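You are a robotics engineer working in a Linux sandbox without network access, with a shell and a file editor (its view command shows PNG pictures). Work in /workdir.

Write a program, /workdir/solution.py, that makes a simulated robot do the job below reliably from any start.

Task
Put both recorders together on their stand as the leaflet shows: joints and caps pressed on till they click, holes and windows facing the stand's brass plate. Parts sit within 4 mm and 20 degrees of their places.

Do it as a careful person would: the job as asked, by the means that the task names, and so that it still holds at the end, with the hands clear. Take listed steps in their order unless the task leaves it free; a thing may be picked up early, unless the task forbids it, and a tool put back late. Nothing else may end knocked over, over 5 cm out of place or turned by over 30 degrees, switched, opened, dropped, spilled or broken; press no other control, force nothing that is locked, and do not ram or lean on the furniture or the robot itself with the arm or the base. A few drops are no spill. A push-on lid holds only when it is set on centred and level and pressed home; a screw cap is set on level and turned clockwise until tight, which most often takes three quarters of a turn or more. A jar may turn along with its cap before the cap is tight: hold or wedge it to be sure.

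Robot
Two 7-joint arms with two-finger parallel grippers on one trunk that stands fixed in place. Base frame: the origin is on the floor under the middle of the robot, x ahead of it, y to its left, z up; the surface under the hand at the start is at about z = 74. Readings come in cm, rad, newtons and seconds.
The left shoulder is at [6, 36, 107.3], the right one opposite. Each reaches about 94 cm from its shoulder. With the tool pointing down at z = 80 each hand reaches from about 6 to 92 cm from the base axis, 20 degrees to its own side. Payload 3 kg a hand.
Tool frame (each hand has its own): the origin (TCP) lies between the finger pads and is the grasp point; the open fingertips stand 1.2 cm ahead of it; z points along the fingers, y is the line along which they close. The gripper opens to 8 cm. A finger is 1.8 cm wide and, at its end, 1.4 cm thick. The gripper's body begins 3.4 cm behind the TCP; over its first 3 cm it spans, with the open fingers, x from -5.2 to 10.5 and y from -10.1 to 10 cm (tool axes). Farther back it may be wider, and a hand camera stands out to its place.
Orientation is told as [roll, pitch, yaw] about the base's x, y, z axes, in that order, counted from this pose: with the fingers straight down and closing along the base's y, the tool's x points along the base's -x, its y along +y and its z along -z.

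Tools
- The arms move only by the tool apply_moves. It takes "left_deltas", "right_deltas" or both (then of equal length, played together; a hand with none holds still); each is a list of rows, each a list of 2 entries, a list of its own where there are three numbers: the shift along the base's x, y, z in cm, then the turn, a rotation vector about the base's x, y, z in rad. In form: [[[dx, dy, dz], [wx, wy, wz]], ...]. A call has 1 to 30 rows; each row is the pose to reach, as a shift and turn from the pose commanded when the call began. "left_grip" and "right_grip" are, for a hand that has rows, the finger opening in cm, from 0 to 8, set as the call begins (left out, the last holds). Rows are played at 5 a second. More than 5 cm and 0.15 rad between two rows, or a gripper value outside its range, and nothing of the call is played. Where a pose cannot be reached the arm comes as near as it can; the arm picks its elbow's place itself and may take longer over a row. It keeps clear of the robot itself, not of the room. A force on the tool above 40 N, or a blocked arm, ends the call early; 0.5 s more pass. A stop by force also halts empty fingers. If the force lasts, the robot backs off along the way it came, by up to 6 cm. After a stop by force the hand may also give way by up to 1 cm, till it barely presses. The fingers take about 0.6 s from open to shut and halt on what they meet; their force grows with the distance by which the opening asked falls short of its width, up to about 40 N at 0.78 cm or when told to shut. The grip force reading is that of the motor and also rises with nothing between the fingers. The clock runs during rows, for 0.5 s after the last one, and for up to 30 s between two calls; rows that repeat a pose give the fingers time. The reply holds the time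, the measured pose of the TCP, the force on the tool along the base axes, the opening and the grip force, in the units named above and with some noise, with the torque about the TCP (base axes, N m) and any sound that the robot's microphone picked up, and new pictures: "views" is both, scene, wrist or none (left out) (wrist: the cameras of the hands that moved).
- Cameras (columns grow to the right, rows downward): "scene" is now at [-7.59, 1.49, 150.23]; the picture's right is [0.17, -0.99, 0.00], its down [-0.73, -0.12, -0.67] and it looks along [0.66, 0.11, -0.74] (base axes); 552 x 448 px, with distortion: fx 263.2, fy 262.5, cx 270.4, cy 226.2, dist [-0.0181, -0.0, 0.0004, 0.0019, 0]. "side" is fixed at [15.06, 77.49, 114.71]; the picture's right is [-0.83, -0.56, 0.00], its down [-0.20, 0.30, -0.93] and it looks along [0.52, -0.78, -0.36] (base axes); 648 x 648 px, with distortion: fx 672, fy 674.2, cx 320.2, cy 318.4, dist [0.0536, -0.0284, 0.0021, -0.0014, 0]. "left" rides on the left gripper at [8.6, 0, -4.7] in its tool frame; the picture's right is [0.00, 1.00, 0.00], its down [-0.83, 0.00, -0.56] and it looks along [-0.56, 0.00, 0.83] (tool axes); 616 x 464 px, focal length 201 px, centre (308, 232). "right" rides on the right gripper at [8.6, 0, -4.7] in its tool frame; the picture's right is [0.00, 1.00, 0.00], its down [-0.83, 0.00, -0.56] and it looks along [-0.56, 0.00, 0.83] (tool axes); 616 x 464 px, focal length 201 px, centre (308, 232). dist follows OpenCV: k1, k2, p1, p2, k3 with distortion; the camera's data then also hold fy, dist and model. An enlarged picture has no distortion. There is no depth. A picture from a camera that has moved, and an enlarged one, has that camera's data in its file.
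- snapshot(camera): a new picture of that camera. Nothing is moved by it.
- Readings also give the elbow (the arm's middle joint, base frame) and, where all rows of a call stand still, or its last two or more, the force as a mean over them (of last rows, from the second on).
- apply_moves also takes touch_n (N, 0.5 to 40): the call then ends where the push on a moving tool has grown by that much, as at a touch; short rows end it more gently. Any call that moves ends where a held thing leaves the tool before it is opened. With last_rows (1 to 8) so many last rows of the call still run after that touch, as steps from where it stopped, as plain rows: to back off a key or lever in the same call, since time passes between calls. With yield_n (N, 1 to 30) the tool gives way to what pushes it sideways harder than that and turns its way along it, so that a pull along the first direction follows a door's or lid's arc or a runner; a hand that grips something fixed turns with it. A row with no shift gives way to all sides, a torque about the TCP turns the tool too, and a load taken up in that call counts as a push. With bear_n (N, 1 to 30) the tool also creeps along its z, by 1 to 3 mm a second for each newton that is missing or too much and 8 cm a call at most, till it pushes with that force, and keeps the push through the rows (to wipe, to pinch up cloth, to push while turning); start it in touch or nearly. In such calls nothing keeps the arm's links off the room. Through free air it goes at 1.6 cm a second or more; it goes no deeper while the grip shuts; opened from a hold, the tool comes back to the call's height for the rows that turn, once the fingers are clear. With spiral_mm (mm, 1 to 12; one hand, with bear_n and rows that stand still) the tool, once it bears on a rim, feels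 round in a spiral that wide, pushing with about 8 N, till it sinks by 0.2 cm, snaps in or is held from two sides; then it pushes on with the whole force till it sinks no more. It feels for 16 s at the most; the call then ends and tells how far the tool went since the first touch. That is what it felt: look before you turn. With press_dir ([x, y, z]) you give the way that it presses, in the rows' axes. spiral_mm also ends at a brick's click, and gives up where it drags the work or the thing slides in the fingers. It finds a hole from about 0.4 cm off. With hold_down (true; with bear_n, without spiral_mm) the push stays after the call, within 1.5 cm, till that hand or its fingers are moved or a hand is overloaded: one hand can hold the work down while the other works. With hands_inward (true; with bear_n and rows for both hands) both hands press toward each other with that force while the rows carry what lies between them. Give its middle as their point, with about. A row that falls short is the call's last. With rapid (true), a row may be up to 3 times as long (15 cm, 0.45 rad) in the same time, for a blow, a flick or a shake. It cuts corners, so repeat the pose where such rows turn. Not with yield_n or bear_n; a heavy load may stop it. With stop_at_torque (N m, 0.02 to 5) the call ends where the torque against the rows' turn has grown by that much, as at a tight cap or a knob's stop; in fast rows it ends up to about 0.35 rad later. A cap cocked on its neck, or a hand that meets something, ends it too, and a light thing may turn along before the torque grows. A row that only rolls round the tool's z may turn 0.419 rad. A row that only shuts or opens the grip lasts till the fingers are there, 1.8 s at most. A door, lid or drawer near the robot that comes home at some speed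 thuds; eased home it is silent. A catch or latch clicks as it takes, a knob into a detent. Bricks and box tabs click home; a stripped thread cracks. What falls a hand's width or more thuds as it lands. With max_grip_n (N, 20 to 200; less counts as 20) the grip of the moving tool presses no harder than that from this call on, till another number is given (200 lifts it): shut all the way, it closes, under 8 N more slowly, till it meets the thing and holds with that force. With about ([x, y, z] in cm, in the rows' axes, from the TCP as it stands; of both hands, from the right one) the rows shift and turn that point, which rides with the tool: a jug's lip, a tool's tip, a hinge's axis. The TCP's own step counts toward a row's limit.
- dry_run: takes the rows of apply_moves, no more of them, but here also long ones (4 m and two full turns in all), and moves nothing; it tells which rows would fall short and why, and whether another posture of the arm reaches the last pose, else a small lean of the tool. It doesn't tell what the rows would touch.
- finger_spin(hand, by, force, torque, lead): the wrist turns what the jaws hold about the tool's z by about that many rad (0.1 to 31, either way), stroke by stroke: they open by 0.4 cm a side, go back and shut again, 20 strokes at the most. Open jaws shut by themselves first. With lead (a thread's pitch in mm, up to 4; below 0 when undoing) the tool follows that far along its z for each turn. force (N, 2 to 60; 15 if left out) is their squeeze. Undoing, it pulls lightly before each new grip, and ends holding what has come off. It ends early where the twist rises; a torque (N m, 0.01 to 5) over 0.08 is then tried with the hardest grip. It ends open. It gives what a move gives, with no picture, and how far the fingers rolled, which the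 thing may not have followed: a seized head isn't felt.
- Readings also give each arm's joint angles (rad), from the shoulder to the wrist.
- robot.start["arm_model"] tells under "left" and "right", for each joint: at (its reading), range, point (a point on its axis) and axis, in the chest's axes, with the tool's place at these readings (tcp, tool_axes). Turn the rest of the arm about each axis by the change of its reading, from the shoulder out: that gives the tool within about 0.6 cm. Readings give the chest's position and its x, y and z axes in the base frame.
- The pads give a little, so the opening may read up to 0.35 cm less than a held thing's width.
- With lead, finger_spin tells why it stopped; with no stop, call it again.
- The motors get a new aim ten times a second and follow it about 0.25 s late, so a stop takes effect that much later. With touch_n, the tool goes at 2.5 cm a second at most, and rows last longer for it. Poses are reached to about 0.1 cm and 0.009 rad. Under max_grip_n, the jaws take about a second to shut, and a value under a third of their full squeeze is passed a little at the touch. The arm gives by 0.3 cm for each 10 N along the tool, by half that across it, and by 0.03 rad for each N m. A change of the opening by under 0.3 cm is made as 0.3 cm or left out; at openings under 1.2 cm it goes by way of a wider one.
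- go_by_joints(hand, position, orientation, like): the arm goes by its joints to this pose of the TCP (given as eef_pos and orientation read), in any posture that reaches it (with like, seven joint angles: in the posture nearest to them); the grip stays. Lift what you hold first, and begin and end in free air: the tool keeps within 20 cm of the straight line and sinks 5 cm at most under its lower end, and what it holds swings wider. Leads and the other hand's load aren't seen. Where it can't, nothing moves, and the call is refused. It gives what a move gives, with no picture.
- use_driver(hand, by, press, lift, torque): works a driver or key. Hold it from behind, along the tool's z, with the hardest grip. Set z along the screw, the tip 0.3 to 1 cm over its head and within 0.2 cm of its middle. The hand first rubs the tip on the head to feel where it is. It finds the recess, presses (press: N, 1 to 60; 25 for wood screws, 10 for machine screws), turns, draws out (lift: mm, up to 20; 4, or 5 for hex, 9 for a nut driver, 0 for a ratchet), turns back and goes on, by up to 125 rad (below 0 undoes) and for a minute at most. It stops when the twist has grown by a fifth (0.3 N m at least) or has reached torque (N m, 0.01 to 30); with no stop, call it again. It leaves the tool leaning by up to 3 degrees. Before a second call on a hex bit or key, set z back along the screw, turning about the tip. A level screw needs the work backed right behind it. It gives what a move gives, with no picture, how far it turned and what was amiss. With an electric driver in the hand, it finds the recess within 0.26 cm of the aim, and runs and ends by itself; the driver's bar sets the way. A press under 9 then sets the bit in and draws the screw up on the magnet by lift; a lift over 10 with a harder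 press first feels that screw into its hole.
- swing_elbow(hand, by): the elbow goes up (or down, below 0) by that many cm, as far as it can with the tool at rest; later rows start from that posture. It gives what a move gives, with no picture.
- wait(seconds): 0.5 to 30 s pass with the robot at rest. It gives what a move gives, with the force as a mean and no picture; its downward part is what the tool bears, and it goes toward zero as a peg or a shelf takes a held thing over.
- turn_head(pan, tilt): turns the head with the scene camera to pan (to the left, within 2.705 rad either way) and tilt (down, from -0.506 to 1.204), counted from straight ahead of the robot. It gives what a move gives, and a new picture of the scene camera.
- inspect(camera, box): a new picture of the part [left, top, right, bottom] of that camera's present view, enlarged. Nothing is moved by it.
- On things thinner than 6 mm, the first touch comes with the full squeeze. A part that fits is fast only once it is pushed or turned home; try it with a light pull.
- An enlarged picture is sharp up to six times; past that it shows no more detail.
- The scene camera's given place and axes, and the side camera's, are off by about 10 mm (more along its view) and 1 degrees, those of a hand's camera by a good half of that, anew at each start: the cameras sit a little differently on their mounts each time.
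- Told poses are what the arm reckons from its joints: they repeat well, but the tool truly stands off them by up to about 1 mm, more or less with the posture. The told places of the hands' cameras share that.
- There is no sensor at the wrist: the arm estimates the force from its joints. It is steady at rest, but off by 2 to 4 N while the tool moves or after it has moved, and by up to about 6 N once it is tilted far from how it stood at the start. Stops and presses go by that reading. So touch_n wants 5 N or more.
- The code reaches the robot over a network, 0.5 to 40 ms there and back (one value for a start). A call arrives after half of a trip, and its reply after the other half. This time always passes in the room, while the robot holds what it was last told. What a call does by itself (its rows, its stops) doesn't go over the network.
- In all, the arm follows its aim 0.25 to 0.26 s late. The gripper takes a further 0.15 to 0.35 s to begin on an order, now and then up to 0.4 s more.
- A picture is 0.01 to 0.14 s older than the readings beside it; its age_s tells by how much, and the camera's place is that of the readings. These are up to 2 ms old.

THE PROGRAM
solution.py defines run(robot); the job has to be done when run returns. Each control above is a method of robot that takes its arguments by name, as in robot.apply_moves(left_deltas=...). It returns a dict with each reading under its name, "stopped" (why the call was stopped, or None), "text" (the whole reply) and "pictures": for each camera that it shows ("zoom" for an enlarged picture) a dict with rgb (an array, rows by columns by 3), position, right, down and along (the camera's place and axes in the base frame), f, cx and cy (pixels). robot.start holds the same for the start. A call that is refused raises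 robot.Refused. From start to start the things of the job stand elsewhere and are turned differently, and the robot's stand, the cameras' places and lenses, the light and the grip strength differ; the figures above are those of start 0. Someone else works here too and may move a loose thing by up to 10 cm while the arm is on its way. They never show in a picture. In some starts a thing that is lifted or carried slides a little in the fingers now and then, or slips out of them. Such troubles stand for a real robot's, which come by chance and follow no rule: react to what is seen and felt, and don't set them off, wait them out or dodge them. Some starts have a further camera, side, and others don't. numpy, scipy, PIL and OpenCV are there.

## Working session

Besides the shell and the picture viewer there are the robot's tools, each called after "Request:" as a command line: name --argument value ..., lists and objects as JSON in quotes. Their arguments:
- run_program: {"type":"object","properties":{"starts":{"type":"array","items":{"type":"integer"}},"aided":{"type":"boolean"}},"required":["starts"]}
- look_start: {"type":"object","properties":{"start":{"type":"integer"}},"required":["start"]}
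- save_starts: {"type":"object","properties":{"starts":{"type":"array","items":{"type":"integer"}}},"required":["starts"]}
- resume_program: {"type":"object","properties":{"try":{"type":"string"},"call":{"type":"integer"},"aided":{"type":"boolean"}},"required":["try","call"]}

Start 0 reads:
clock: 0.0
left_eef_pos: [42.23, 30.39, 102.73]
left_orientation: [0.0, 0.0, 0.002]
left_force: [0.0, 0.0, 0.0]
left_moment: [0.0, 0.0, 0.0]
left_finger_gap: 8.0
left_grip_force: 0.1
left_joint angles: [0.082, -0.511, 0.07, 2.698, 0.044, 0.955, 0.12]
left_elbow: [-2.31, 36.1, 138.9]
right_eef_pos: [66.29, -18.13, 102.59]
right_orientation: [0.0, 0.0, -0.002]
right_force: [0.0, 0.0, 0.0]
right_moment: [0.0, 0.0, 0.0]
right_finger_gap: 8.0
right_grip_force: 0.0
right_joint angles: [0.22, 0.283, 0.075, 1.813, -0.024, 1.047, 0.305]
right_elbow: [22.19, -31.8, 135.3]
chest position: [-0.01, 0.0, 107.3]
chest axes: [[1.0, -0.0004, 0.0], [0.0004, 1.0, 0.0], [0.0, 0.0, 1.0]]
head pan, tilt: [0.168, 0.831]
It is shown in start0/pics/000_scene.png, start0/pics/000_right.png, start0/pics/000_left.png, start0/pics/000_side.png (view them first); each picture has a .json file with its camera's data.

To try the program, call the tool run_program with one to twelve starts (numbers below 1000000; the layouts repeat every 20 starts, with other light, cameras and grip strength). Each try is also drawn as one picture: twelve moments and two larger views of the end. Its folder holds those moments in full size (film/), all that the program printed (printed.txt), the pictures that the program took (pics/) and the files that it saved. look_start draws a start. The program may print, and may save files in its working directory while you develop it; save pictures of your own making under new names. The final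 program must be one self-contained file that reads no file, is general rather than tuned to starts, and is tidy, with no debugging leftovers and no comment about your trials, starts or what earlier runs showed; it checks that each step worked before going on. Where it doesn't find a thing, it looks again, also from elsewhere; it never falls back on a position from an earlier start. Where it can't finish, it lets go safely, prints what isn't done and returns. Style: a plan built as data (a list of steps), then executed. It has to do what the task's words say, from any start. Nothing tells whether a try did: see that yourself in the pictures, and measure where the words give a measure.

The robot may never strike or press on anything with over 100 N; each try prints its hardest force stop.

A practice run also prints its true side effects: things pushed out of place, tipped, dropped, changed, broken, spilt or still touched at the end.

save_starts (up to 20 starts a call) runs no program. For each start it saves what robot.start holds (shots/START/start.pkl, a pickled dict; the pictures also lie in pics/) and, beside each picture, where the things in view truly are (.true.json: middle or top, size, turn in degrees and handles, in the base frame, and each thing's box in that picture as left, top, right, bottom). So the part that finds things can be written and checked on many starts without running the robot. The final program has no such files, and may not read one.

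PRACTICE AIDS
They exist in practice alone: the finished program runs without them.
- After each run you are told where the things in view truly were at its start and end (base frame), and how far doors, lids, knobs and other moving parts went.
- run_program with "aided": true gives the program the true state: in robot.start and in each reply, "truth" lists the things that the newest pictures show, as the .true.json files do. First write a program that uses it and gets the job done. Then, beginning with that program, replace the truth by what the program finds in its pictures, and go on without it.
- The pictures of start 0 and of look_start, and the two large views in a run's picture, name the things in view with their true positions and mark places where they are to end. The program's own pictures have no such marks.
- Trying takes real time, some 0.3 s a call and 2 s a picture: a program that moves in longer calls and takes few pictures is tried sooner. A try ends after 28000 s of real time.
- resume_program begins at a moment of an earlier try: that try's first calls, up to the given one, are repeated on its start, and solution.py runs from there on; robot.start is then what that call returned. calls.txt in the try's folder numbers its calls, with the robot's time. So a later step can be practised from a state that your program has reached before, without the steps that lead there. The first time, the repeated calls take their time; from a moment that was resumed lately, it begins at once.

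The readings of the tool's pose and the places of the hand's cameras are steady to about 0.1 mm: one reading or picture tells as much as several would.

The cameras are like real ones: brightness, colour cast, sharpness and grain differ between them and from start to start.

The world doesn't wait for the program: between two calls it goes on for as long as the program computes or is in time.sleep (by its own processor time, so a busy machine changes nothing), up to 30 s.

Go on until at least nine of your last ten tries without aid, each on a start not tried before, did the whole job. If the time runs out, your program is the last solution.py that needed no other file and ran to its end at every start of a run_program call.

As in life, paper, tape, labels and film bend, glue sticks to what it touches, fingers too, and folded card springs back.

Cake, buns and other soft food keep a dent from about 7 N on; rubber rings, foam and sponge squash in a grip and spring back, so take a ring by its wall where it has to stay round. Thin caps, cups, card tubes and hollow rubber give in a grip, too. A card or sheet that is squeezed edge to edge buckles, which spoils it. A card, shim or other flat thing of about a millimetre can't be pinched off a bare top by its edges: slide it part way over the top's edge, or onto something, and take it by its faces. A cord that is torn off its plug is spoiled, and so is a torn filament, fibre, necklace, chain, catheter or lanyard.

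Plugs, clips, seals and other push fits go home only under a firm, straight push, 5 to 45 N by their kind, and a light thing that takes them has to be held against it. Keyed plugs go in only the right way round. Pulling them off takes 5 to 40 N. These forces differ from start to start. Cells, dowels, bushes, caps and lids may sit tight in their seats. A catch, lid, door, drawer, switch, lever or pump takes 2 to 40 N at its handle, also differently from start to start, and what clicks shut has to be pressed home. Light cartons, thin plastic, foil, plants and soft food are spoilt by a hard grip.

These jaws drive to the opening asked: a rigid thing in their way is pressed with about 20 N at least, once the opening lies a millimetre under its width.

```bash
cd /workdir; ls -laR . | head -50; cat start0/pics/*.json; nproc; free -g; python3 -c "import cv2, numpy, scipy; print(cv2.__version__, numpy.__version__, scipy.__version__)"
```

```text
.:
total 16
drwxr-xr-x  4 agent agent 4096 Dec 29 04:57 .
drwxr-xr-x 22 root  root  4096 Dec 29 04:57 ..
drwxr-xr-x  2 agent agent 4096 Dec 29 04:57 pics
drwxr-xr-x  3 agent agent 4096 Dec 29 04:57 start0

./pics:
total 8
drwxr-xr-x 2 agent agent 4096 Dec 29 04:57 .
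drwxr-xr-x 4 agent agent 4096 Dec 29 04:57 ..

./start0:
total 12
drwxr-xr-x 3 agent agent 4096 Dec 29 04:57 .
drwxr-xr-x 4 agent agent 4096 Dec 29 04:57 ..
drwxr-xr-x 2 agent agent 4096 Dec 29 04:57 pics

./start0/pics:
total 1676
drwxr-xr-x 2 agent agent   4096 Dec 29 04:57 .
drwxr-xr-x 3 agent agent   4096 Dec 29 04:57 ..
-rw-r--r-- 1 agent agent    195 Jan  1  1970 000_left.json
-rw-r--r-- 1 agent agent 362231 Jan  1  1970 000_left.png
-rw-r--r-- 1 agent agent    194 Jan  1  1970 000_right.json
-rw-r--r-- 1 agent agent 357619 Jan  1  1970 000_right.png
-rw-r--r-- 1 agent agent    269 Jan  1  1970 000_scene.json
-rw-r--r-- 1 agent agent 331960 Jan  1  1970 000_scene.png
-rw-r--r-- 1 agent agent    275 Jan  1  1970 000_side.json
-rw-r--r-- 1 agent agent 626753 Jan  1  1970 000_side.png
{"position": [33.66, 30.42, 107.52], "right": [-0.0011, 1.0, -0.0018], "down": [0.8271, 0.0019, 0.5621], "along": [0.5621, -0.0009, -0.8271], "f": 201.1, "cx": 308.0, "cy": 232.0, "age_s": 0.019}{"position": [57.76, -18.2, 107.34], "right": [0.0008, 1.0, -0.0013], "down": [0.8266, 0.0001, 0.5628], "along": [0.5628, -0.0015, -0.8266], "f": 201.1, "cx": 308.0, "cy": 232.0, "age_s": 0.036}{"position": [-7.59, 1.49, 150.23], "right": [0.1666, -0.986, 0.0], "down": [-0.7282, -0.123, -0.6742], "along": [0.6648, 0.1123, -0.7385], "f": 263.2, "cx": 270.4, "cy": 226.2, "fy": 262.5, "dist": [-0.0181, -0.0, 0.0004, 0.0019, 0], "model": "radial", "age_s": 0.026}{"position": [15.06, 77.49, 114.71], "right": [-0.8314, -0.5556, 0.0], "down": [-0.2011, 0.3009, -0.9322], "along": [0.518, -0.7751, -0.3619], "f": 672.0, "cx": 320.2, "cy": 318.4, "fy": 674.2, "dist": [0.0536, -0.0284, 0.0021, -0.0014, 0], "model": "radial", "age_s": 0.093}2
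               total        used        free      shared  buff/cache   available
Mem:               3           0           3           0           0           3
Swap:              0           0           0
4.12.0 2.3.5 1.16.1
```

View /workdir/start0/pics/000_scene.png

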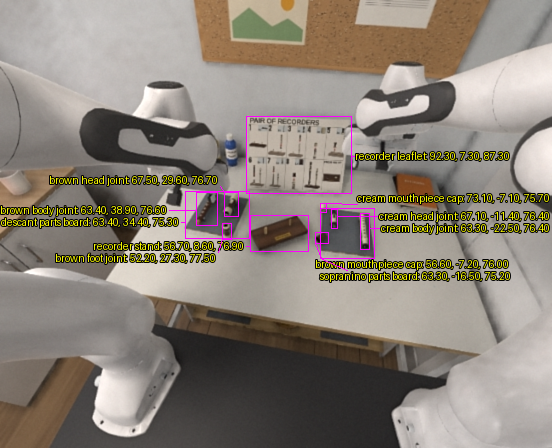

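View /workdir/start0/pics/000_right.png

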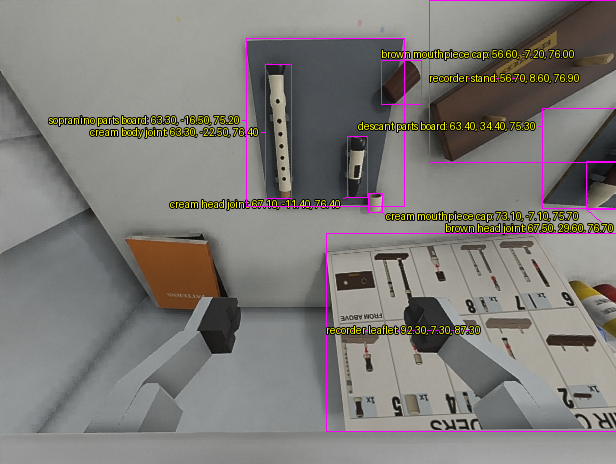

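View /workdir/start0/pics/000_left.png

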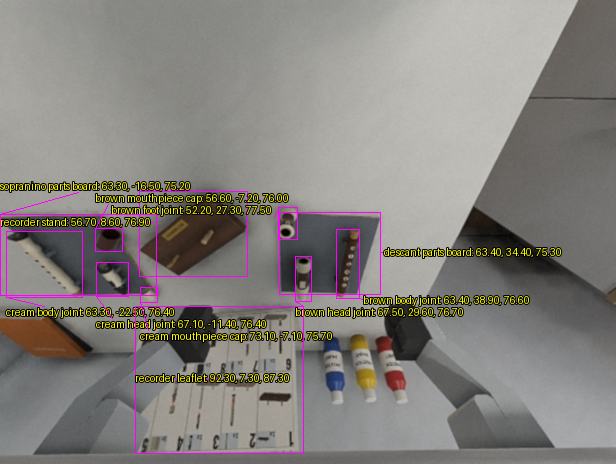

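View /workdir/start0/pics/000_side.png

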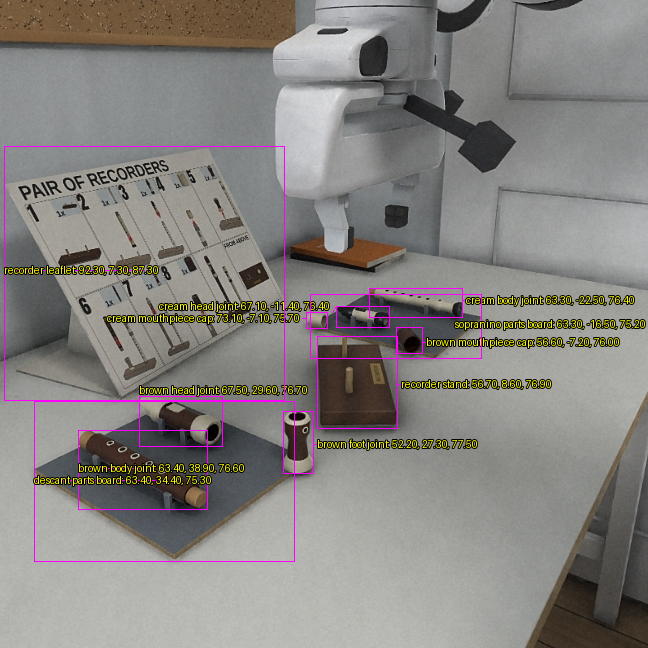

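Request:
save_starts --starts '[0,1,2,3,4,5,6,7,8,9,10,11,12,13,14,15,16,17,18,19]'

```text
shots/0: start.pkl, pics/000_scene.true.json, pics/000_right.true.json, pics/000_left.true.json, pics/000_side.true.json
shots/1: start.pkl, pics/000_scene.true.json, pics/000_right.true.json, pics/000_left.true.json, pics/000_side.true.json
shots/2: start.pkl, pics/000_scene.true.json, pics/000_right.true.json, pics/000_left.true.json, pics/000_side.true.json
shots/3: start.pkl, pics/000_scene.true.json, pics/000_right.true.json, pics/000_left.true.json, pics/000_side.true.json
shots/4: start.pkl, pics/000_scene.true.json, pics/000_right.true.json, pics/000_left.true.json, pics/000_side.true.json
shots/5: start.pkl, pics/000_scene.true.json, pics/000_right.true.json, pics/000_left.true.json, pics/000_side.true.json
shots/6: start.pkl, pics/000_scene.true.json, pics/000_right.true.json, pics/000_left.true.json, pics/000_side.true.json
shots/7: start.pkl, pics/000_scene.true.json, pics/000_right.true.json, pics/000_left.true.json, pics/000_side.true.json
shots/8: start.pkl, pics/000_scene.true.json, pics/000_right.true.json, pics/000_left.true.json, pics/000_side.true.json
shots/9: start.pkl, pics/000_scene.true.json, pics/000_right.true.json, pics/000_left.true.json, pics/000_side.true.json
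shots/10: start.pkl, pics/000_scene.true.json, pics/000_right.true.json, pics/000_left.true.json, pics/000_side.true.json
shots/11: start.pkl, pics/000_scene.true.json, pics/000_right.true.json, pics/000_left.true.json, pics/000_side.true.json
shots/12: start.pkl, pics/000_scene.true.json, pics/000_right.true.json, pics/000_left.true.json, pics/000_side.true.json
shots/13: start.pkl, pics/000_scene.true.json, pics/000_right.true.json, pics/000_left.true.json, pics/000_side.true.json
shots/14: start.pkl, pics/000_scene.true.json, pics/000_right.true.json, pics/000_left.true.json, pics/000_side.true.json
shots/15: start.pkl, pics/000_scene.true.json, pics/000_right.true.json, pics/000_left.true.json, pics/000_side.true.json
shots/16: start.pkl, pics/000_scene.true.json, pics/000_right.true.json, pics/000_left.true.json, pics/000_side.true.json
shots/17: start.pkl, pics/000_scene.true.json, pics/000_right.true.json, pics/000_left.true.json, pics/000_side.true.json
shots/18: start.pkl, pics/000_scene.true.json, pics/000_right.true.json, pics/000_left.true.json, pics/000_side.true.json
shots/19: start.pkl, pics/000_scene.true.json, pics/000_right.true.json, pics/000_left.true.json, pics/000_side.true.json
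```

```bash
cd /workdir; ls shots shots/0 shots/0/pics; cat shots/0/pics/000_scene.true.json; python3 -c "
import pickle
s=pickle.load(open('shots/0/start.pkl','rb'))
for k,v in s.items():
    if k=='pictures':
        for c,p in v.items(): print(c,{a:(b if a!='rgb' else b.shape) for a,b in p.items()})
    else: print(k,repr(v))
"
```

```text
shots:
0
1
10
11
12
13
14
15
16
17
18
19
2
3
4
5
6
7
8
9

shots/0:
pics
start.pkl

shots/0/pics:
000_left.json
000_left.png
000_left.true.json
000_right.json
000_right.png
000_right.true.json
000_scene.json
000_scene.png
000_scene.true.json
000_side.json
000_side.png
000_side.true.json
{"time_s": 0.0, "things": [{"name": "recorder stand", "centre": [56.7, 8.6, 76.9], "size": [20.0, 9.0, 5.8], "yaw": -55.0, "tilt": 0, "foot_top_z": [74.0, 79.8], "box": [250, 215, 308, 251]}, {"name": "cream body joint", "centre": [63.3, -22.5, 76.4], "size": [2.5, 2.4, 16.9], "yaw": -89.0, "tilt": 90, "foot_top_z": [75.1, 77.7], "box": [360, 213, 369, 249]}, {"name": "brown foot joint", "centre": [52.2, 27.3, 77.5], "size": [3.2, 3.0, 5.8], "yaw": -106.0, "tilt": 0, "foot_top_z": [74.6, 80.4], "box": [222, 223, 231, 239]}, {"name": "cream head joint", "centre": [67.1, -11.4, 76.4], "size": [2.4, 2.4, 8.9], "yaw": -89.0, "tilt": 90, "foot_top_z": [75.1, 77.7], "box": [331, 209, 337, 228]}, {"name": "cream mouthpiece cap", "centre": [73.1, -7.1, 75.7], "size": [2.3, 2.2, 2.7], "yaw": 98.0, "tilt": 91, "foot_top_z": [74.5, 76.8], "box": [320, 203, 326, 212]}, {"name": "brown body joint", "centre": [63.4, 38.9, 76.6], "size": [2.4, 2.4, 18.0], "yaw": -94.0, "tilt": 90, "foot_top_z": [75.3, 77.9], "box": [196, 192, 217, 225]}, {"name": "brown head joint", "centre": [67.5, 29.6, 76.7], "size": [3.1, 3.1, 11.7], "yaw": -93.0, "tilt": 90, "foot_top_z": [75.1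, 78.3], "box": [224, 192, 238, 216]}, {"name": "brown mouthpiece cap", "centre": [56.6, -7.2, 76.0], "size": [3.0, 2.9, 3.5], "yaw": 46.0, "tilt": 89, "foot_top_z": [74.5, 77.5], "box": [315, 232, 328, 243]}, {"name": "sopranino parts board", "centre": [63.3, -16.5, 75.2], "size": [19.0, 22.0, 2.4], "yaw": -89.0, "tilt": 0, "foot_top_z": [74.0, 76.4], "box": [320, 208, 374, 258]}, {"name": "descant parts board", "centre": [63.4, 34.4, 75.3], "size": [19.0, 22.0, 2.7], "yaw": -94.0, "tilt": 0, "foot_top_z": [74.0, 76.7], "box": [185, 191, 249, 238]}, {"name": "recorder leaflet", "centre": [92.3, 7.3, 87.3], "size": [42.0, 19.3, 26.5], "yaw": -83.0, "tilt": 0, "foot_top_z": [74.0, 100.5], "box": [246, 116, 351, 193]}]}stopped None
text 'clock: 0.0\nleft_eef_pos: [42.23, 30.39, 102.73]\nleft_orientation: [0.0, 0.0, 0.002]\nleft_force: [0.0, 0.0, 0.0]\nleft_moment: [0.0, 0.0, 0.0]\nleft_finger_gap: 8.0\nleft_grip_force: 0.1\nleft_joint angles: [0.082, -0.511, 0.07, 2.698, 0.044, 0.955, 0.12]\nleft_elbow: [-2.31, 36.1, 138.9]\nright_eef_pos: [66.29, -18.13, 102.59]\nright_orientation: [0.0, 0.0, -0.002]\nright_force: [0.0, 0.0, 0.0]\nright_moment: [0.0, 0.0, 0.0]\nright_finger_gap: 8.0\nright_grip_force: 0.0\nright_joint angles: [0.22, 0.283, 0.075, 1.813, -0.024, 1.047, 0.305]\nright_elbow: [22.19, -31.8, 135.3]\nchest position: [-0.01, 0.0, 107.3]\nchest axes: [[1.0, -0.0004, 0.0], [0.0004, 1.0, 0.0], [0.0, 0.0, 1.0]]\nhead pan, tilt: [0.168, 0.831]'
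clock 0.0
left_eef_pos [42.23, 30.39, 102.73]
left_orientation [0.0, 0.0, 0.002]
left_force [0.0, 0.0, 0.0]
left_moment [0.0, 0.0, 0.0]
left_finger_gap 8.0
left_grip_force 0.1
left_joint angles [0.082, -0.511, 0.07, 2.698, 0.044, 0.955, 0.12]
left_elbow [-2.31, 36.1, 138.9]
right_eef_pos [66.29, -18.13, 102.59]
right_orientation [0.0, 0.0, -0.002]
right_force [0.0, 0.0, 0.0]
right_moment [0.0, 0.0, 0.0]
right_finger_gap 8.0
right_grip_force 0.0
right_joint angles [0.22, 0.283, 0.075, 1.813, -0.024, 1.047, 0.305]
right_elbow [22.19, -31.8, 135.3]
chest position [-0.01, 0.0, 107.3]
chest axes [[1.0, -0.0004, 0.0], [0.0004, 1.0, 0.0], [0.0, 0.0, 1.0]]
head pan, tilt [0.168, 0.831]
scene {'position': array([ -7.59,   1.49, 150.23]), 'right': array([ 0.1666, -0.986 ,  0.    ]), 'down': array([-0.7282, -0.123 , -0.6742]), 'along': array([ 0.6648,  0.1123, -0.7385]), 'f': 263.2, 'cx': 270.4, 'cy': 226.2, 'fy': 262.5, 'dist': array([-0.0181, -0.    ,  0.0004,  0.0019,  0.    ]), 'model': 'radial', 'age_s': 0.026, 'rgb': (448, 552, 3)}
right {'position': array([ 57.76, -18.2 , 107.34]), 'right': array([ 8.0e-04,  1.0e+00, -1.3e-03]), 'down': array([8.266e-01, 1.000e-04, 5.628e-01]), 'along': array([ 0.5628, -0.0015, -0.8266]), 'f': 201.1, 'cx': 308.0, 'cy': 232.0, 'age_s': 0.036, 'rgb': (464, 616, 3)}
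left {'position': array([ 33.66,  30.42, 107.52]), 'right': array([-0.0011,  1.    , -0.0018]), 'down': array([0.8271, 0.0019, 0.5621]), 'along': array([ 0.5621, -0.0009, -0.8271]), 'f': 201.1, 'cx': 308.0, 'cy': 232.0, 'age_s': 0.019, 'rgb': (464, 616, 3)}
side {'position': array([ 15.06,  77.49, 114.71]), 'right': array([-0.8314, -0.5556,  0.    ]), 'down': array([-0.2011,  0.3009, -0.9322]), 'along': array([ 0.518 , -0.7751, -0.3619]), 'f': 672.0, 'cx': 320.2, 'cy': 318.4, 'fy': 674.2, 'dist': array([ 0.0536, -0.0284,  0.0021, -0.0014,  0.    ]), 'model': 'radial', 'age_s': 0.093, 'rgb': (648, 648, 3)}
arm_model {'left': {'at': [0.08221, -0.51191, 0.07016, 2.6981, 0.04294, 0.95522, 0.1199], 'range': [[-2.86234, 2.86234], [-1.72788, 1.72788], [-2.86234, 2.86234], [0.10472, 3.03687], [-2.86234, 2.86234], [-0.57596, 3.12414], [-3.64774, 2.07694]], 'point': [[6.0, 36.0, 0.0], [6.0, 36.0, 0.0], [-9.43, 37.27, 27.55], [-2.33, 36.11, 31.58], [33.48, 31.47, 16.12], [33.48, 31.47, 16.12], [42.22, 30.43, 5.42]], 'axis': [[0.0, 0.0, -1.0], [0.0821, 0.9966, 0.0], [0.4882, -0.0402, -0.8718], [0.1428, 0.9892, 0.0343], [-0.8104, 0.0969, 0.5777], [0.1182, 0.993, -0.0008], [0.0005, 0.0007, 1.0]], 'slides': [False, False, False, False, False, False, False], 'tcp': [42.21, 30.42, -4.58], 'tool_axes': [[-1.0, -0.0015, 0.0005], [-0.0015, 1.0, -0.0007], [-0.0005, -0.0007, -1.0]]}, 'right': {'at': [0.22026, 0.28274, 0.0747, 1.81252, -0.02443, 1.0465, 0.30526], 'range': [[-2.86234, 2.86234], [-1.72788, 1.72788], [-2.86234, 2.86234], [0.10472, 3.03687], [-2.86234, 2.86234], [-0.57596, 3.12414], [-3.64774, 2.07694]], 'point': [[6.0, -36.0, 0.0], [6.0, -36.0, 0.0], [14.61, -34.07, 30.34], [22.18, -31.75, 28.05], [57.9, -20.74, 15.99], [57.9, -20.74, 15.99], [66.3, -18.11, 5.29]], 'axis': [[0.0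, 0.0, 1.0], [-0.2185, 0.9758, 0.0], [0.2723, 0.061, 0.9603], [-0.2879, 0.9574, 0.0208], [0.8262, 0.2593, -0.5001], [-0.2996, 0.9541, -0.0003], [0.0005, -0.0001, -1.0]], 'slides': [False, False, False, False, False, False, False], 'tcp': [66.31, -18.11, -4.71], 'tool_axes': [[-1.0, 0.0009, -0.0005], [0.0009, 1.0, -0.0001], [0.0005, -0.0001, -1.0]]}}
```

```bash
cd /workdir; cat > truth.py <<'E'
import json,glob,pickle
def truth(s):
    d={}
    for f in sorted(glob.glob(f'shots/{s}/pics/*.true.json')):
        for t in json.load(open(f))['things']:
            d[t['name']]=t
    return d
if __name__=='__main__':
  for s in range(20):
    st=pickle.load(open(f'shots/{s}/start.pkl','rb'))
    print('---',s,list(st['pictures']),st['left_eef_pos'],st['right_eef_pos'],st['chest position'],st['head pan, tilt'])
    for n,t in sorted(truth(s).items()):
        print('  %-24s'%n,t['centre'],t['size'],t['yaw'],t['tilt'],t['foot_top_z'])
E
python3 truth.py
```

```text
--- 0 ['scene', 'right', 'left', 'side'] [42.23, 30.39, 102.73] [66.29, -18.13, 102.59] [-0.01, 0.0, 107.3] [0.168, 0.831]
  brown body joint         [63.4, 38.9, 76.6] [2.4, 2.4, 18.0] -94.0 90 [75.3, 77.9]
  brown foot joint         [52.2, 27.3, 77.5] [3.2, 3.0, 5.8] -106.0 0 [74.6, 80.4]
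  brown head joint         [67.5, 29.6, 76.7] [3.1, 3.1, 11.7] -93.0 90 [75.1, 78.3]
  brown mouthpiece cap     [56.6, -7.2, 76.0] [3.0, 2.9, 3.5] 46.0 89 [74.5, 77.5]
  cream body joint         [63.3, -22.5, 76.4] [2.5, 2.4, 16.9] -89.0 90 [75.1, 77.7]
  cream head joint         [67.1, -11.4, 76.4] [2.4, 2.4, 8.9] -89.0 90 [75.1, 77.7]
  cream mouthpiece cap     [73.1, -7.1, 75.7] [2.3, 2.2, 2.7] 98.0 91 [74.5, 76.8]
  descant parts board      [63.4, 34.4, 75.3] [19.0, 22.0, 2.7] -94.0 0 [74.0, 76.7]
  recorder leaflet         [92.3, 7.3, 87.3] [42.0, 19.3, 26.5] -83.0 0 [74.0, 100.5]
  recorder stand           [56.7, 8.6, 76.9] [20.0, 9.0, 5.8] -55.0 0 [74.0, 79.8]
  sopranino parts board    [63.3, -16.5, 75.2] [19.0, 22.0, 2.4] -89.0 0 [74.0, 76.4]
--- 1 ['scene', 'right', 'left', 'side'] [49.2, 36.46, 102.01] [65.69, -16.98, 106.08] [0.0, 0.0, 107.29] [0.108, 0.773]
  brown body joint         [74.2, 32.7, 76.6] [2.4, 2.4, 18.0] -90.0 90 [75.3, 77.9]
  brown foot joint         [71.4, 37.1, 77.5] [3.2, 3.0, 5.8] -19.0 0 [74.6, 80.4]
  brown head joint         [78.9, 23.7, 76.7] [3.1, 3.1, 11.7] -90.0 90 [75.1, 78.3]
  brown mouthpiece cap     [77.6, -8.1, 75.8] [3.0, 2.9, 3.5] -171.0 107 [73.5, 78.1]
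  cream body joint         [76.3, -26.0, 76.4] [2.5, 2.4, 16.9] -72.0 90 [75.1, 77.7]
  cream head joint         [76.7, -14.3, 76.4] [2.4, 2.4, 8.9] -72.0 90 [75.1, 77.7]
  cream mouthpiece cap     [73.5, -7.4, 75.1] [2.3, 2.2, 2.7] 80.0 91 [73.5, 76.7]
  descant parts board      [74.5, 28.1, 75.3] [19.0, 22.0, 2.7] -90.0 0 [74.0, 76.7]
  recorder leaflet         [100.1, -3.0, 87.3] [42.0, 19.3, 26.5] -90.0 0 [74.0, 100.5]
  recorder stand           [71.3, 5.0, 76.9] [20.0, 9.0, 5.8] 33.0 0 [74.0, 79.8]
  sopranino parts board    [74.5, -20.3, 75.2] [19.0, 22.0, 2.4] -72.0 0 [74.0, 76.4]
--- 2 ['scene', 'right', 'left', 'side'] [57.8, 29.71, 108.9] [58.82, -26.37, 106.47] [-0.0, 0.0, 107.28] [-0.01, 0.654]
  brown body joint         [78.8, 29.5, 76.6] [2.4, 2.4, 18.0] -96.0 90 [75.3, 77.9]
  brown foot joint         [69.9, 17.8, 77.5] [3.2, 3.0, 5.8] -132.0 0 [74.6, 80.4]
  brown head joint         [82.4, 20.0, 76.7] [3.1, 3.1, 11.7] -96.0 90 [75.1, 78.3]
  brown mouthpiece cap     [65.1, -25.8, 76.0] [3.0, 2.9, 3.5] 100.0 90 [74.6, 77.5]
  cream body joint         [75.3, -33.0, 76.4] [2.5, 2.4, 16.9] -85.0 90 [75.1, 77.7]
  cream head joint         [78.3, -21.7, 76.4] [2.4, 2.4, 8.9] -85.0 90 [75.1, 77.7]
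  cream mouthpiece cap     [79.2, -16.3, 75.5] [2.3, 2.2, 2.7] -18.0 73 [73.8, 77.2]
  descant parts board      [78.6, 24.9, 75.3] [19.0, 22.0, 2.7] -96.0 0 [74.0, 76.7]
  recorder stand           [75.6, 2.2, 76.9] [20.0, 9.0, 5.8] -16.0 0 [74.0, 79.8]
  sopranino parts board    [74.8, -27.1, 75.2] [19.0, 22.0, 2.4] -85.0 0 [74.0, 76.4]
--- 3 ['scene', 'right', 'left', 'side'] [53.45, 27.42, 102.9] [65.01, -24.32, 101.76] [0.0, -0.0, 107.29] [0.042, 0.833]
  black jotter             [86.5, -51.5, 74.6] [14.8, 21.0, 1.2] -87.0 0 [74.0, 75.2]
  brown body joint         [59.8, 36.4, 76.6] [2.4, 2.4, 18.0] -102.0 90 [75.3, 77.9]
  brown foot joint         [66.2, 16.9, 75.4] [3.2, 3.0, 5.8] -15.0 92 [73.1, 77.7]
  brown head joint         [62.5, 26.6, 76.7] [3.1, 3.1, 11.7] -102.0 90 [75.1, 78.3]
  brown mouthpiece cap     [52.8, -16.6, 76.0] [3.0, 2.9, 3.5] -120.0 90 [74.6, 77.5]
  cream body joint         [61.1, -28.1, 76.4] [2.5, 2.4, 16.9] -78.0 90 [75.1, 77.7]
  cream head joint         [62.8, -16.5, 76.4] [2.4, 2.4, 8.9] -78.0 90 [75.1, 77.7]
  cream mouthpiece cap     [70.0, -20.8, 75.7] [2.3, 2.2, 2.7] 159.0 90 [74.6, 76.8]
  descant parts board      [59.2, 31.9, 75.3] [19.0, 22.0, 2.7] -102.0 0 [74.0, 76.7]
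  orange jotter            [86.5, -51.5, 75.8] [14.8, 21.0, 1.2] -95.0 0 [75.2, 76.4]
  recorder leaflet         [87.0, 2.3, 87.3] [42.0, 19.3, 26.5] -87.0 0 [74.0, 100.5]
  recorder stand           [59.4, 8.4, 76.9] [20.0, 9.0, 5.8] 0.0 0 [74.0, 79.8]
  sopranino parts board    [59.9, -22.2, 75.2] [19.0, 22.0, 2.4] -78.0 0 [74.0, 76.4]
--- 4 ['scene', 'right', 'left', 'side'] [51.77, 21.09, 99.21] [54.38, -17.16, 100.81] [0.0, -0.0, 107.3] [-0.031, 0.798]
  brown body joint         [68.2, 30.0, 76.6] [2.4, 2.4, 18.0] -90.0 90 [75.3, 77.9]
  brown foot joint         [60.7, 12.7, 76.9] [3.2, 3.0, 5.8] -60.0 57 [73.6, 80.1]
  brown head joint         [72.9, 21.0, 76.7] [3.1, 3.1, 11.7] -90.0 90 [75.1, 78.3]
  brown mouthpiece cap     [54.7, -25.3, 75.7] [3.0, 2.9, 3.5] -82.0 180 [74.0, 77.5]
  cream body joint         [68.1, -30.0, 76.4] [2.5, 2.4, 16.9] -96.0 90 [75.1, 77.7]
  cream head joint         [73.2, -19.5, 76.4] [2.4, 2.4, 8.9] -96.0 90 [75.1, 77.7]
  cream mouthpiece cap     [63.5, -16.0, 75.7] [2.3, 2.2, 2.7] 76.0 90 [74.6, 76.8]
  descant parts board      [68.5, 25.5, 75.3] [19.0, 22.0, 2.7] -90.0 0 [74.0, 76.7]
  recorder stand           [63.2, 0.8, 76.9] [20.0, 9.0, 5.8] 122.0 0 [74.0, 79.8]
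  sopranino parts board    [68.7, -24.1, 75.2] [19.0, 22.0, 2.4] -96.0 0 [74.0, 76.4]
--- 5 ['scene', 'right', 'left', 'side'] [52.18, 23.83, 107.6] [54.81, -19.94, 107.36] [-0.01, 0.01, 107.3] [-0.035, 0.777]
  brown body joint         [75.6, 31.7, 76.6] [2.4, 2.4, 18.0] -115.0 90 [75.3, 77.9]
  brown foot joint         [82.0, 34.0, 77.5] [3.2, 3.0, 5.8] 73.0 0 [74.6, 80.4]
  brown head joint         [76.0, 21.6, 76.7] [3.1, 3.1, 11.7] -115.0 90 [75.1, 78.3]
  brown mouthpiece cap     [76.5, -26.7, 76.0] [3.0, 2.9, 3.5] -171.0 90 [74.6, 77.5]
  cream body joint         [75.0, -31.9, 76.4] [2.5, 2.4, 16.9] -99.0 90 [75.1, 77.7]
  cream head joint         [80.8, -21.7, 76.4] [2.4, 2.4, 8.9] -99.0 90 [75.1, 77.7]
  cream mouthpiece cap     [82.5, -27.3, 75.7] [2.3, 2.2, 2.7] 177.0 90 [74.6, 76.8]
  descant parts board      [73.9, 27.5, 75.3] [19.0, 22.0, 2.7] -115.0 0 [74.0, 76.7]
  recorder stand           [65.1, 0.9, 76.9] [20.0, 9.0, 5.8] -14.0 0 [74.0, 79.8]
  sopranino parts board    [76.1, -26.0, 75.2] [19.0, 22.0, 2.4] -99.0 0 [74.0, 76.4]
--- 6 ['scene', 'right', 'left', 'side'] [59.7, 24.73, 105.31] [58.12, -37.05, 109.49] [-0.01, -0.01, 107.3] [-0.03, 0.946]
  blue paint bottle        [93.0, 18.1, 81.8] [5.2, 5.2, 15.6] -68.0 0 [74.0, 89.6]
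  brown body joint         [58.2, 20.0, 76.6] [2.4, 2.4, 18.0] -90.0 90 [75.3, 77.9]
  brown foot joint         [47.6, 2.8, 75.4] [3.2, 3.0, 5.8] 159.0 92 [73.1, 77.7]
  brown head joint         [62.9, 11.0, 76.7] [3.1, 3.1, 11.7] -90.0 90 [75.1, 78.3]
  brown mouthpiece cap     [50.6, -33.9, 76.0] [3.0, 2.9, 3.5] -24.0 90 [74.6, 77.5]
  cream body joint         [60.2, -41.8, 76.4] [2.5, 2.4, 16.9] -85.0 90 [75.1, 77.7]
  cream head joint         [63.1, -30.5, 76.4] [2.4, 2.4, 8.9] -85.0 90 [75.1, 77.7]
  cream mouthpiece cap     [60.3, -21.2, 75.1] [2.3, 2.2, 2.7] 83.0 91 [73.7, 76.5]
  descant parts board      [58.5, 15.5, 75.3] [19.0, 22.0, 2.7] -90.0 0 [74.0, 76.7]
  recorder stand           [56.3, -7.1, 76.9] [20.0, 9.0, 5.8] -23.0 0 [74.0, 79.8]
  red paint bottle         [93.0, 34.5, 81.8] [5.2, 5.2, 15.6] -96.0 0 [74.0, 89.6]
  sopranino parts board    [59.7, -35.9, 75.2] [19.0, 22.0, 2.4] -85.0 0 [74.0, 76.4]
  yellow paint bottle      [91.8, 26.3, 81.8] [5.2, 5.2, 15.6] -82.0 0 [74.0, 89.6]
--- 7 ['scene', 'right', 'left', 'side'] [51.45, 33.88, 101.17] [51.4, -11.84, 106.43] [-0.01, -0.0, 107.3] [0.157, 0.871]
  brown body joint         [62.4, 36.9, 76.6] [2.4, 2.4, 18.0] -98.0 90 [75.3, 77.9]
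  brown foot joint         [55.4, 25.4, 77.5] [3.2, 3.0, 5.8] 120.0 0 [74.6, 80.4]
  brown head joint         [65.7, 27.4, 76.7] [3.1, 3.1, 11.7] -98.0 90 [75.1, 78.3]
  brown mouthpiece cap     [66.9, -16.2, 76.0] [3.0, 2.9, 3.5] 76.0 90 [74.6, 77.5]
  cream body joint         [58.3, -21.8, 76.4] [2.5, 2.4, 16.9] -98.0 90 [75.1, 77.7]
  cream head joint         [63.9, -11.5, 76.4] [2.4, 2.4, 8.9] -98.0 90 [75.1, 77.7]
  cream mouthpiece cap     [40.0, -22.0, 75.1] [2.3, 2.2, 2.7] 7.0 90 [74.0, 76.2]
  descant parts board      [62.0, 32.4, 75.3] [19.0, 22.0, 2.7] -98.0 0 [74.0, 76.7]
  recorder stand           [58.2, 6.7, 76.9] [20.0, 9.0, 5.8] 6.0 0 [74.0, 79.8]
  sopranino parts board    [59.2, -15.9, 75.2] [19.0, 22.0, 2.4] -98.0 0 [74.0, 76.4]
--- 8 ['scene', 'right', 'left', 'side'] [48.36, 28.58, 107.66] [60.22, -19.02, 109.03] [-0.01, -0.0, 107.29] [-0.007, 0.78]
  brown body joint         [68.6, 34.1, 76.6] [2.4, 2.4, 18.0] -90.0 90 [75.3, 77.9]
  brown foot joint         [61.6, 21.9, 77.5] [3.2, 3.0, 5.8] -17.0 0 [74.6, 80.4]
  brown head joint         [73.2, 25.1, 76.7] [3.1, 3.1, 11.7] -90.0 90 [75.1, 78.3]
  brown mouthpiece cap     [57.6, -12.1, 76.0] [3.0, 2.9, 3.5] 81.0 90 [74.6, 77.5]
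  cream body joint         [68.8, -25.6, 76.4] [2.5, 2.4, 16.9] -86.0 90 [75.1, 77.7]
  cream head joint         [72.1, -14.4, 76.4] [2.4, 2.4, 8.9] -86.0 90 [75.1, 77.7]
  cream mouthpiece cap     [65.1, -9.8, 75.5] [2.3, 2.2, 2.7] 4.0 68 [74.0, 77.0]
  descant parts board      [68.9, 29.6, 75.3] [19.0, 22.0, 2.7] -90.0 0 [74.0, 76.7]
  recorder stand           [66.9, 7.9, 76.9] [20.0, 9.0, 5.8] -81.0 0 [74.0, 79.8]
  sopranino parts board    [68.5, -19.7, 75.2] [19.0, 22.0, 2.4] -86.0 0 [74.0, 76.4]
--- 9 ['scene', 'right', 'left', 'side'] [62.07, 29.93, 99.23] [58.8, -18.93, 99.73] [-0.0, 0.01, 107.3] [0.063, 0.829]
  blue paint bottle        [98.0, 28.1, 81.8] [5.2, 5.2, 15.6] -68.0 0 [74.0, 89.6]
  brown body joint         [68.7, 30.2, 76.6] [2.4, 2.4, 18.0] -87.0 90 [75.3, 77.9]
  brown foot joint         [60.5, 18.3, 77.5] [3.2, 3.0, 5.8] -113.0 0 [74.6, 80.4]
  brown head joint         [73.9, 21.5, 76.7] [3.1, 3.1, 11.7] -87.0 90 [75.1, 78.3]
  brown mouthpiece cap     [73.1, -9.2, 75.4] [3.0, 2.9, 3.5] -111.0 91 [73.6, 77.3]
  cream body joint         [65.2, -30.8, 76.4] [2.5, 2.4, 16.9] -97.0 90 [75.1, 77.7]
  cream head joint         [70.5, -20.3, 76.4] [2.4, 2.4, 8.9] -97.0 90 [75.1, 77.7]
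  cream mouthpiece cap     [53.3, -14.7, 75.1] [2.3, 2.2, 2.7] 3.0 91 [73.7, 76.5]
  descant parts board      [69.3, 25.7, 75.3] [19.0, 22.0, 2.7] -87.0 0 [74.0, 76.7]
  recorder leaflet         [93.9, -7.5, 87.3] [42.0, 19.3, 26.5] -89.0 0 [74.0, 100.5]
  recorder stand           [59.5, -1.8, 76.9] [20.0, 9.0, 5.8] -19.0 0 [74.0, 79.8]
  red paint bottle         [98.0, 44.5, 81.8] [5.2, 5.2, 15.6] -96.0 0 [74.0, 89.6]
  sopranino parts board    [66.0, -24.8, 75.2] [19.0, 22.0, 2.4] -97.0 0 [74.0, 76.4]
  yellow paint bottle      [96.8, 36.3, 81.8] [5.2, 5.2, 15.6] -82.0 0 [74.0, 89.6]
--- 10 ['scene', 'right', 'left', 'side'] [57.51, 24.68, 108.87] [50.97, -27.31, 107.49] [-0.0, 0.01, 107.31] [-0.105, 0.757]
  brown body joint         [75.7, 26.4, 76.6] [2.4, 2.4, 18.0] -98.0 90 [75.3, 77.9]
  brown foot joint         [72.9, 9.5, 75.4] [3.2, 3.0, 5.8] 161.0 92 [73.3, 77.5]
  brown head joint         [79.0, 16.8, 76.7] [3.1, 3.1, 11.7] -98.0 90 [75.1, 78.3]
  brown mouthpiece cap     [83.8, -31.6, 76.0] [3.0, 2.9, 3.5] 44.0 90 [74.6, 77.5]
  cream body joint         [74.4, -37.3, 76.4] [2.5, 2.4, 16.9] -92.0 90 [75.1, 77.7]
  cream head joint         [78.8, -26.5, 76.4] [2.4, 2.4, 8.9] -92.0 90 [75.1, 77.7]
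  cream mouthpiece cap     [85.2, -21.3, 75.4] [2.3, 2.2, 2.7] -154.0 109 [73.7, 77.1]
  descant parts board      [75.3, 21.8, 75.3] [19.0, 22.0, 2.7] -98.0 0 [74.0, 76.7]
  recorder stand           [69.6, -5.0, 76.9] [20.0, 9.0, 5.8] -128.0 0 [74.0, 79.8]
  sopranino parts board    [74.7, -31.4, 75.2] [19.0, 22.0, 2.4] -92.0 0 [74.0, 76.4]
--- 11 ['scene', 'right', 'left', 'side'] [51.47, 17.51, 102.43] [60.48, -29.71, 101.32] [-0.0, -0.02, 107.3] [-0.058, 0.775]
  brown body joint         [68.9, 25.4, 76.6] [2.4, 2.4, 18.0] -93.0 90 [75.3, 77.9]
  brown foot joint         [76.1, 6.8, 75.4] [3.2, 3.0, 5.8] -177.0 92 [73.3, 77.5]
  brown head joint         [73.0, 16.1, 76.7] [3.1, 3.1, 11.7] -93.0 90 [75.1, 78.3]
  brown mouthpiece cap     [71.9, -31.6, 76.0] [3.0, 2.9, 3.5] 87.0 90 [74.6, 77.5]
  cream body joint         [68.5, -36.7, 76.4] [2.5, 2.4, 16.9] -97.0 90 [75.1, 77.7]
  cream head joint         [73.7, -26.2, 76.4] [2.4, 2.4, 8.9] -97.0 90 [75.1, 77.7]
  cream mouthpiece cap     [59.6, -23.4, 75.7] [2.3, 2.2, 2.7] 99.0 90 [74.6, 76.8]
  descant parts board      [68.9, 20.8, 75.3] [19.0, 22.0, 2.7] -93.0 0 [74.0, 76.7]
  recorder stand           [70.4, -3.0, 76.9] [20.0, 9.0, 5.8] -40.0 0 [74.0, 79.8]
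  sopranino parts board    [69.2, -30.8, 75.2] [19.0, 22.0, 2.4] -97.0 0 [74.0, 76.4]
--- 12 ['scene', 'right', 'left', 'side'] [66.82, 17.05, 106.27] [59.99, -28.64, 107.51] [0.01, 0.0, 107.31] [-0.309, 0.616]
  brown body joint         [76.4, 20.1, 76.6] [2.4, 2.4, 18.0] -90.0 90 [75.3, 77.9]
  brown foot joint         [67.2, 7.4, 77.5] [3.2, 3.0, 5.8] -89.0 0 [74.6, 80.4]
  brown head joint         [81.1, 11.1, 76.7] [3.1, 3.1, 11.7] -90.0 90 [75.1, 78.3]
  brown mouthpiece cap     [85.7, -29.9, 75.8] [3.0, 2.9, 3.5] -70.0 77 [73.9, 77.7]
  cream body joint         [74.3, -40.4, 76.4] [2.5, 2.4, 16.9] -87.0 90 [75.1, 77.7]
  cream head joint         [77.7, -29.2, 76.4] [2.4, 2.4, 8.9] -87.0 90 [75.1, 77.7]
  cream mouthpiece cap     [60.7, -28.0, 75.1] [2.3, 2.2, 2.7] 8.0 91 [73.5, 76.7]
  descant parts board      [76.7, 15.5, 75.3] [19.0, 22.0, 2.7] -90.0 0 [74.0, 76.7]
  recorder stand           [66.8, -11.9, 76.9] [20.0, 9.0, 5.8] 19.0 0 [74.0, 79.8]
  sopranino parts board    [74.1, -34.5, 75.2] [19.0, 22.0, 2.4] -87.0 0 [74.0, 76.4]
--- 13 ['scene', 'right', 'left', 'side'] [62.15, 29.55, 105.43] [60.96, -24.57, 104.79] [0.01, -0.01, 107.3] [-0.017, 0.766]
  brown body joint         [73.8, 31.5, 76.6] [2.4, 2.4, 18.0] -82.0 90 [75.3, 77.9]
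  brown foot joint         [70.1, 25.7, 77.5] [3.2, 3.0, 5.8] 108.0 0 [74.6, 80.4]
  brown head joint         [79.6, 23.2, 76.7] [3.1, 3.1, 11.7] -82.0 90 [75.1, 78.3]
  brown mouthpiece cap     [63.3, -19.3, 76.0] [3.0, 2.9, 3.5] 178.0 90 [74.6, 77.5]
  cream body joint         [73.5, -26.5, 76.4] [2.5, 2.4, 16.9] -90.0 90 [75.1, 77.7]
  cream head joint         [77.4, -15.5, 76.4] [2.4, 2.4, 8.9] -90.0 90 [75.1, 77.7]
  cream mouthpiece cap     [81.6, -20.0, 75.7] [2.3, 2.2, 2.7] -65.0 90 [74.6, 76.8]
  descant parts board      [74.7, 27.0, 75.3] [19.0, 22.0, 2.7] -82.0 0 [74.0, 76.7]
  recorder stand           [71.4, 2.6, 76.9] [20.0, 9.0, 5.8] 114.0 0 [74.0, 79.8]
  sopranino parts board    [73.5, -20.5, 75.2] [19.0, 22.0, 2.4] -90.0 0 [74.0, 76.4]
--- 14 ['scene', 'right', 'left', 'side'] [56.81, 31.18, 109.44] [58.16, -11.79, 108.62] [0.0, -0.01, 107.31] [0.141, 0.85]
  brown body joint         [63.6, 36.1, 76.6] [2.4, 2.4, 18.0] -101.0 90 [75.3, 77.9]
  brown foot joint         [65.7, 16.5, 75.4] [3.2, 3.0, 5.8] 155.0 92 [73.3, 77.5]
  brown head joint         [66.5, 26.4, 76.7] [3.1, 3.1, 11.7] -101.0 90 [75.1, 78.3]
  brown mouthpiece cap     [51.3, -19.3, 75.8] [3.0, 2.9, 3.5] -84.0 108 [73.3, 78.3]
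  cream body joint         [63.4, -21.8, 76.4] [2.5, 2.4, 16.9] -88.0 90 [75.1, 77.7]
  cream head joint         [66.9, -10.6, 76.4] [2.4, 2.4, 8.9] -88.0 90 [75.1, 77.7]
  cream mouthpiece cap     [62.7, -17.2, 75.7] [2.3, 2.2, 2.7] -39.0 90 [74.6, 76.8]
  descant parts board      [63.1, 31.6, 75.3] [19.0, 22.0, 2.7] -101.0 0 [74.0, 76.7]
  recorder leaflet         [91.9, -5.9, 87.3] [42.0, 19.3, 26.5] -96.0 0 [74.0, 100.5]
  recorder stand           [58.5, 4.7, 76.9] [20.0, 9.0, 5.8] -157.0 0 [74.0, 79.8]
  sopranino parts board    [63.2, -15.8, 75.2] [19.0, 22.0, 2.4] -88.0 0 [74.0, 76.4]
--- 15 ['scene', 'right', 'left', 'side'] [60.4, 30.13, 108.56] [56.09, -30.16, 99.24] [0.01, 0.02, 107.29] [-0.11, 0.782]
  brown body joint         [69.0, 20.9, 76.6] [2.4, 2.4, 18.0] -77.0 90 [75.3, 77.9]
  brown foot joint         [70.6, 26.0, 77.5] [3.2, 3.0, 5.8] -170.0 0 [74.6, 80.4]
  brown head joint         [75.5, 13.2, 76.7] [3.1, 3.1, 11.7] -77.0 90 [75.1, 78.3]
  brown mouthpiece cap     [61.3, -21.6, 76.0] [3.0, 2.9, 3.5] -161.0 90 [74.6, 77.5]
  cream body joint         [68.8, -36.4, 76.4] [2.5, 2.4, 16.9] -100.0 90 [75.1, 77.7]
  cream head joint         [74.7, -26.3, 76.4] [2.4, 2.4, 8.9] -100.0 90 [75.1, 77.7]
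  cream mouthpiece cap     [76.7, -30.4, 75.7] [2.3, 2.2, 2.7] 171.0 90 [74.6, 76.8]
  descant parts board      [70.3, 16.6, 75.3] [19.0, 22.0, 2.7] -77.0 0 [74.0, 76.7]
  recorder stand           [70.0, -7.2, 76.9] [20.0, 9.0, 5.8] 92.0 0 [74.0, 79.8]
  sopranino parts board    [69.9, -30.6, 75.2] [19.0, 22.0, 2.4] -100.0 0 [74.0, 76.4]
--- 16 ['scene', 'right', 'left', 'side'] [52.98, 32.87, 108.59] [59.84, -12.54, 101.7] [0.01, -0.02, 107.3] [0.002, 0.845]
  brown body joint         [66.9, 33.5, 76.6] [2.4, 2.4, 18.0] -84.0 90 [75.3, 77.9]
  brown foot joint         [62.9, 24.2, 77.5] [3.2, 3.0, 5.8] 35.0 0 [74.6, 80.4]
  brown head joint         [72.4, 25.0, 76.7] [3.1, 3.1, 11.7] -84.0 90 [75.1, 78.3]
  brown mouthpiece cap     [55.2, -17.5, 76.0] [3.0, 2.9, 3.5] 178.0 90 [74.6, 77.5]
  cream body joint         [64.4, -27.0, 76.4] [2.5, 2.4, 16.9] -92.0 90 [75.1, 77.7]
  cream head joint         [68.8, -16.1, 76.4] [2.4, 2.4, 8.9] -92.0 90 [75.1, 77.7]
  cream mouthpiece cap     [68.6, -12.0, 75.7] [2.3, 2.2, 2.7] -54.0 90 [74.6, 76.8]
  descant parts board      [67.6, 29.0, 75.3] [19.0, 22.0, 2.7] -84.0 0 [74.0, 76.7]
  recorder leaflet         [92.8, 2.4, 87.3] [42.0, 19.3, 26.5] -85.0 0 [74.0, 100.5]
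  recorder stand           [57.7, 2.8, 76.9] [20.0, 9.0, 5.8] 4.0 0 [74.0, 79.8]
  sopranino parts board    [64.7, -21.0, 75.2] [19.0, 22.0, 2.4] -92.0 0 [74.0, 76.4]
--- 17 ['scene', 'right', 'left', 'side'] [55.75, 27.19, 101.32] [64.71, -24.46, 106.76] [-0.01, 0.0, 107.29] [-0.007, 0.651]
  brown body joint         [65.3, 29.1, 76.6] [2.4, 2.4, 18.0] -78.0 90 [75.3, 77.9]
  brown foot joint         [61.1, 37.6, 75.4] [3.2, 3.0, 5.8] 27.0 92 [73.1, 77.7]
  brown head joint         [71.8, 21.4, 76.7] [3.1, 3.1, 11.7] -77.0 90 [75.1, 78.3]
  brown mouthpiece cap     [73.5, -22.9, 76.0] [3.0, 2.9, 3.5] 22.0 90 [74.6, 77.5]
  cream body joint         [64.6, -27.6, 76.4] [2.5, 2.4, 16.9] -90.0 90 [75.1, 77.7]
  cream head joint         [68.6, -16.5, 76.4] [2.4, 2.4, 8.9] -90.0 90 [75.1, 77.7]
  cream mouthpiece cap     [50.6, -21.6, 75.1] [2.3, 2.2, 2.7] 24.0 91 [73.5, 76.7]
  descant parts board      [66.6, 24.8, 75.3] [19.0, 22.0, 2.7] -78.0 0 [74.0, 76.7]
  recorder leaflet         [92.9, -1.4, 87.3] [42.0, 19.3, 26.5] -89.0 0 [74.0, 100.5]
  recorder stand           [64.8, 2.8, 76.9] [20.0, 9.0, 5.8] -20.0 0 [74.0, 79.8]
  sopranino parts board    [64.6, -21.6, 75.2] [19.0, 22.0, 2.4] -90.0 0 [74.0, 76.4]
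--- 18 ['scene', 'right', 'left', 'side'] [54.41, 23.73, 105.26] [57.84, -24.02, 102.35] [-0.01, -0.0, 107.3] [-0.035, 0.824]
  brown body joint         [69.0, 23.4, 76.6] [2.4, 2.4, 18.0] -87.0 90 [75.3, 77.9]
  brown foot joint         [61.1, 10.0, 77.5] [3.2, 3.0, 5.8] -119.0 0 [74.6, 80.4]
  brown head joint         [74.2, 14.7, 76.7] [3.1, 3.1, 11.7] -87.0 90 [75.1, 78.3]
  brown mouthpiece cap     [59.8, -21.1, 75.8] [3.0, 2.9, 3.5] 25.0 78 [73.9, 77.8]
  cream body joint         [63.5, -37.3, 76.4] [2.5, 2.4, 16.9] -88.0 90 [75.1, 77.7]
  cream head joint         [67.1, -26.1, 76.4] [2.4, 2.4, 8.9] -88.0 90 [75.1, 77.7]
  cream mouthpiece cap     [51.5, -25.5, 75.5] [2.3, 2.2, 2.7] 75.0 70 [73.9, 77.1]
  descant parts board      [69.6, 18.9, 75.3] [19.0, 22.0, 2.7] -87.0 0 [74.0, 76.7]
  recorder leaflet         [94.5, -9.2, 87.3] [42.0, 19.3, 26.5] -89.0 0 [74.0, 100.5]
  recorder stand           [63.7, -4.1, 76.9] [20.0, 9.0, 5.8] -155.0 0 [74.0, 79.8]
  sopranino parts board    [63.3, -31.3, 75.2] [19.0, 22.0, 2.4] -88.0 0 [74.0, 76.4]
--- 19 ['scene', 'right', 'left', 'side'] [48.3, 29.4, 107.7] [54.82, -21.21, 109.17] [0.02, -0.01, 107.31] [-0.099, 0.834]
  brown body joint         [61.5, 28.2, 76.6] [2.4, 2.4, 18.0] -78.0 90 [75.3, 77.9]
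  brown foot joint         [57.0, 22.1, 77.5] [3.2, 3.0, 5.8] -130.0 0 [74.6, 80.4]
  brown head joint         [67.9, 20.4, 76.7] [3.1, 3.1, 11.7] -78.0 90 [75.1, 78.3]
  brown mouthpiece cap     [55.1, -21.5, 76.0] [3.0, 2.9, 3.5] 107.0 90 [74.6, 77.5]
  cream body joint         [60.4, -32.5, 76.4] [2.5, 2.4, 16.9] -80.0 90 [75.1, 77.7]
  cream head joint         [62.5, -21.0, 76.4] [2.4, 2.4, 8.9] -80.0 90 [75.1, 77.7]
  cream mouthpiece cap     [47.6, -21.6, 75.7] [2.3, 2.2, 2.7] 146.0 90 [74.5, 76.8]
  descant parts board      [62.8, 23.8, 75.3] [19.0, 22.0, 2.7] -78.0 0 [74.0, 76.7]
  recorder stand           [59.9, -0.7, 76.9] [20.0, 9.0, 5.8] 146.0 0 [74.0, 79.8]
  sopranino parts board    [59.4, -26.7, 75.2] [19.0, 22.0, 2.4] -80.0 0 [74.0, 76.4]
```

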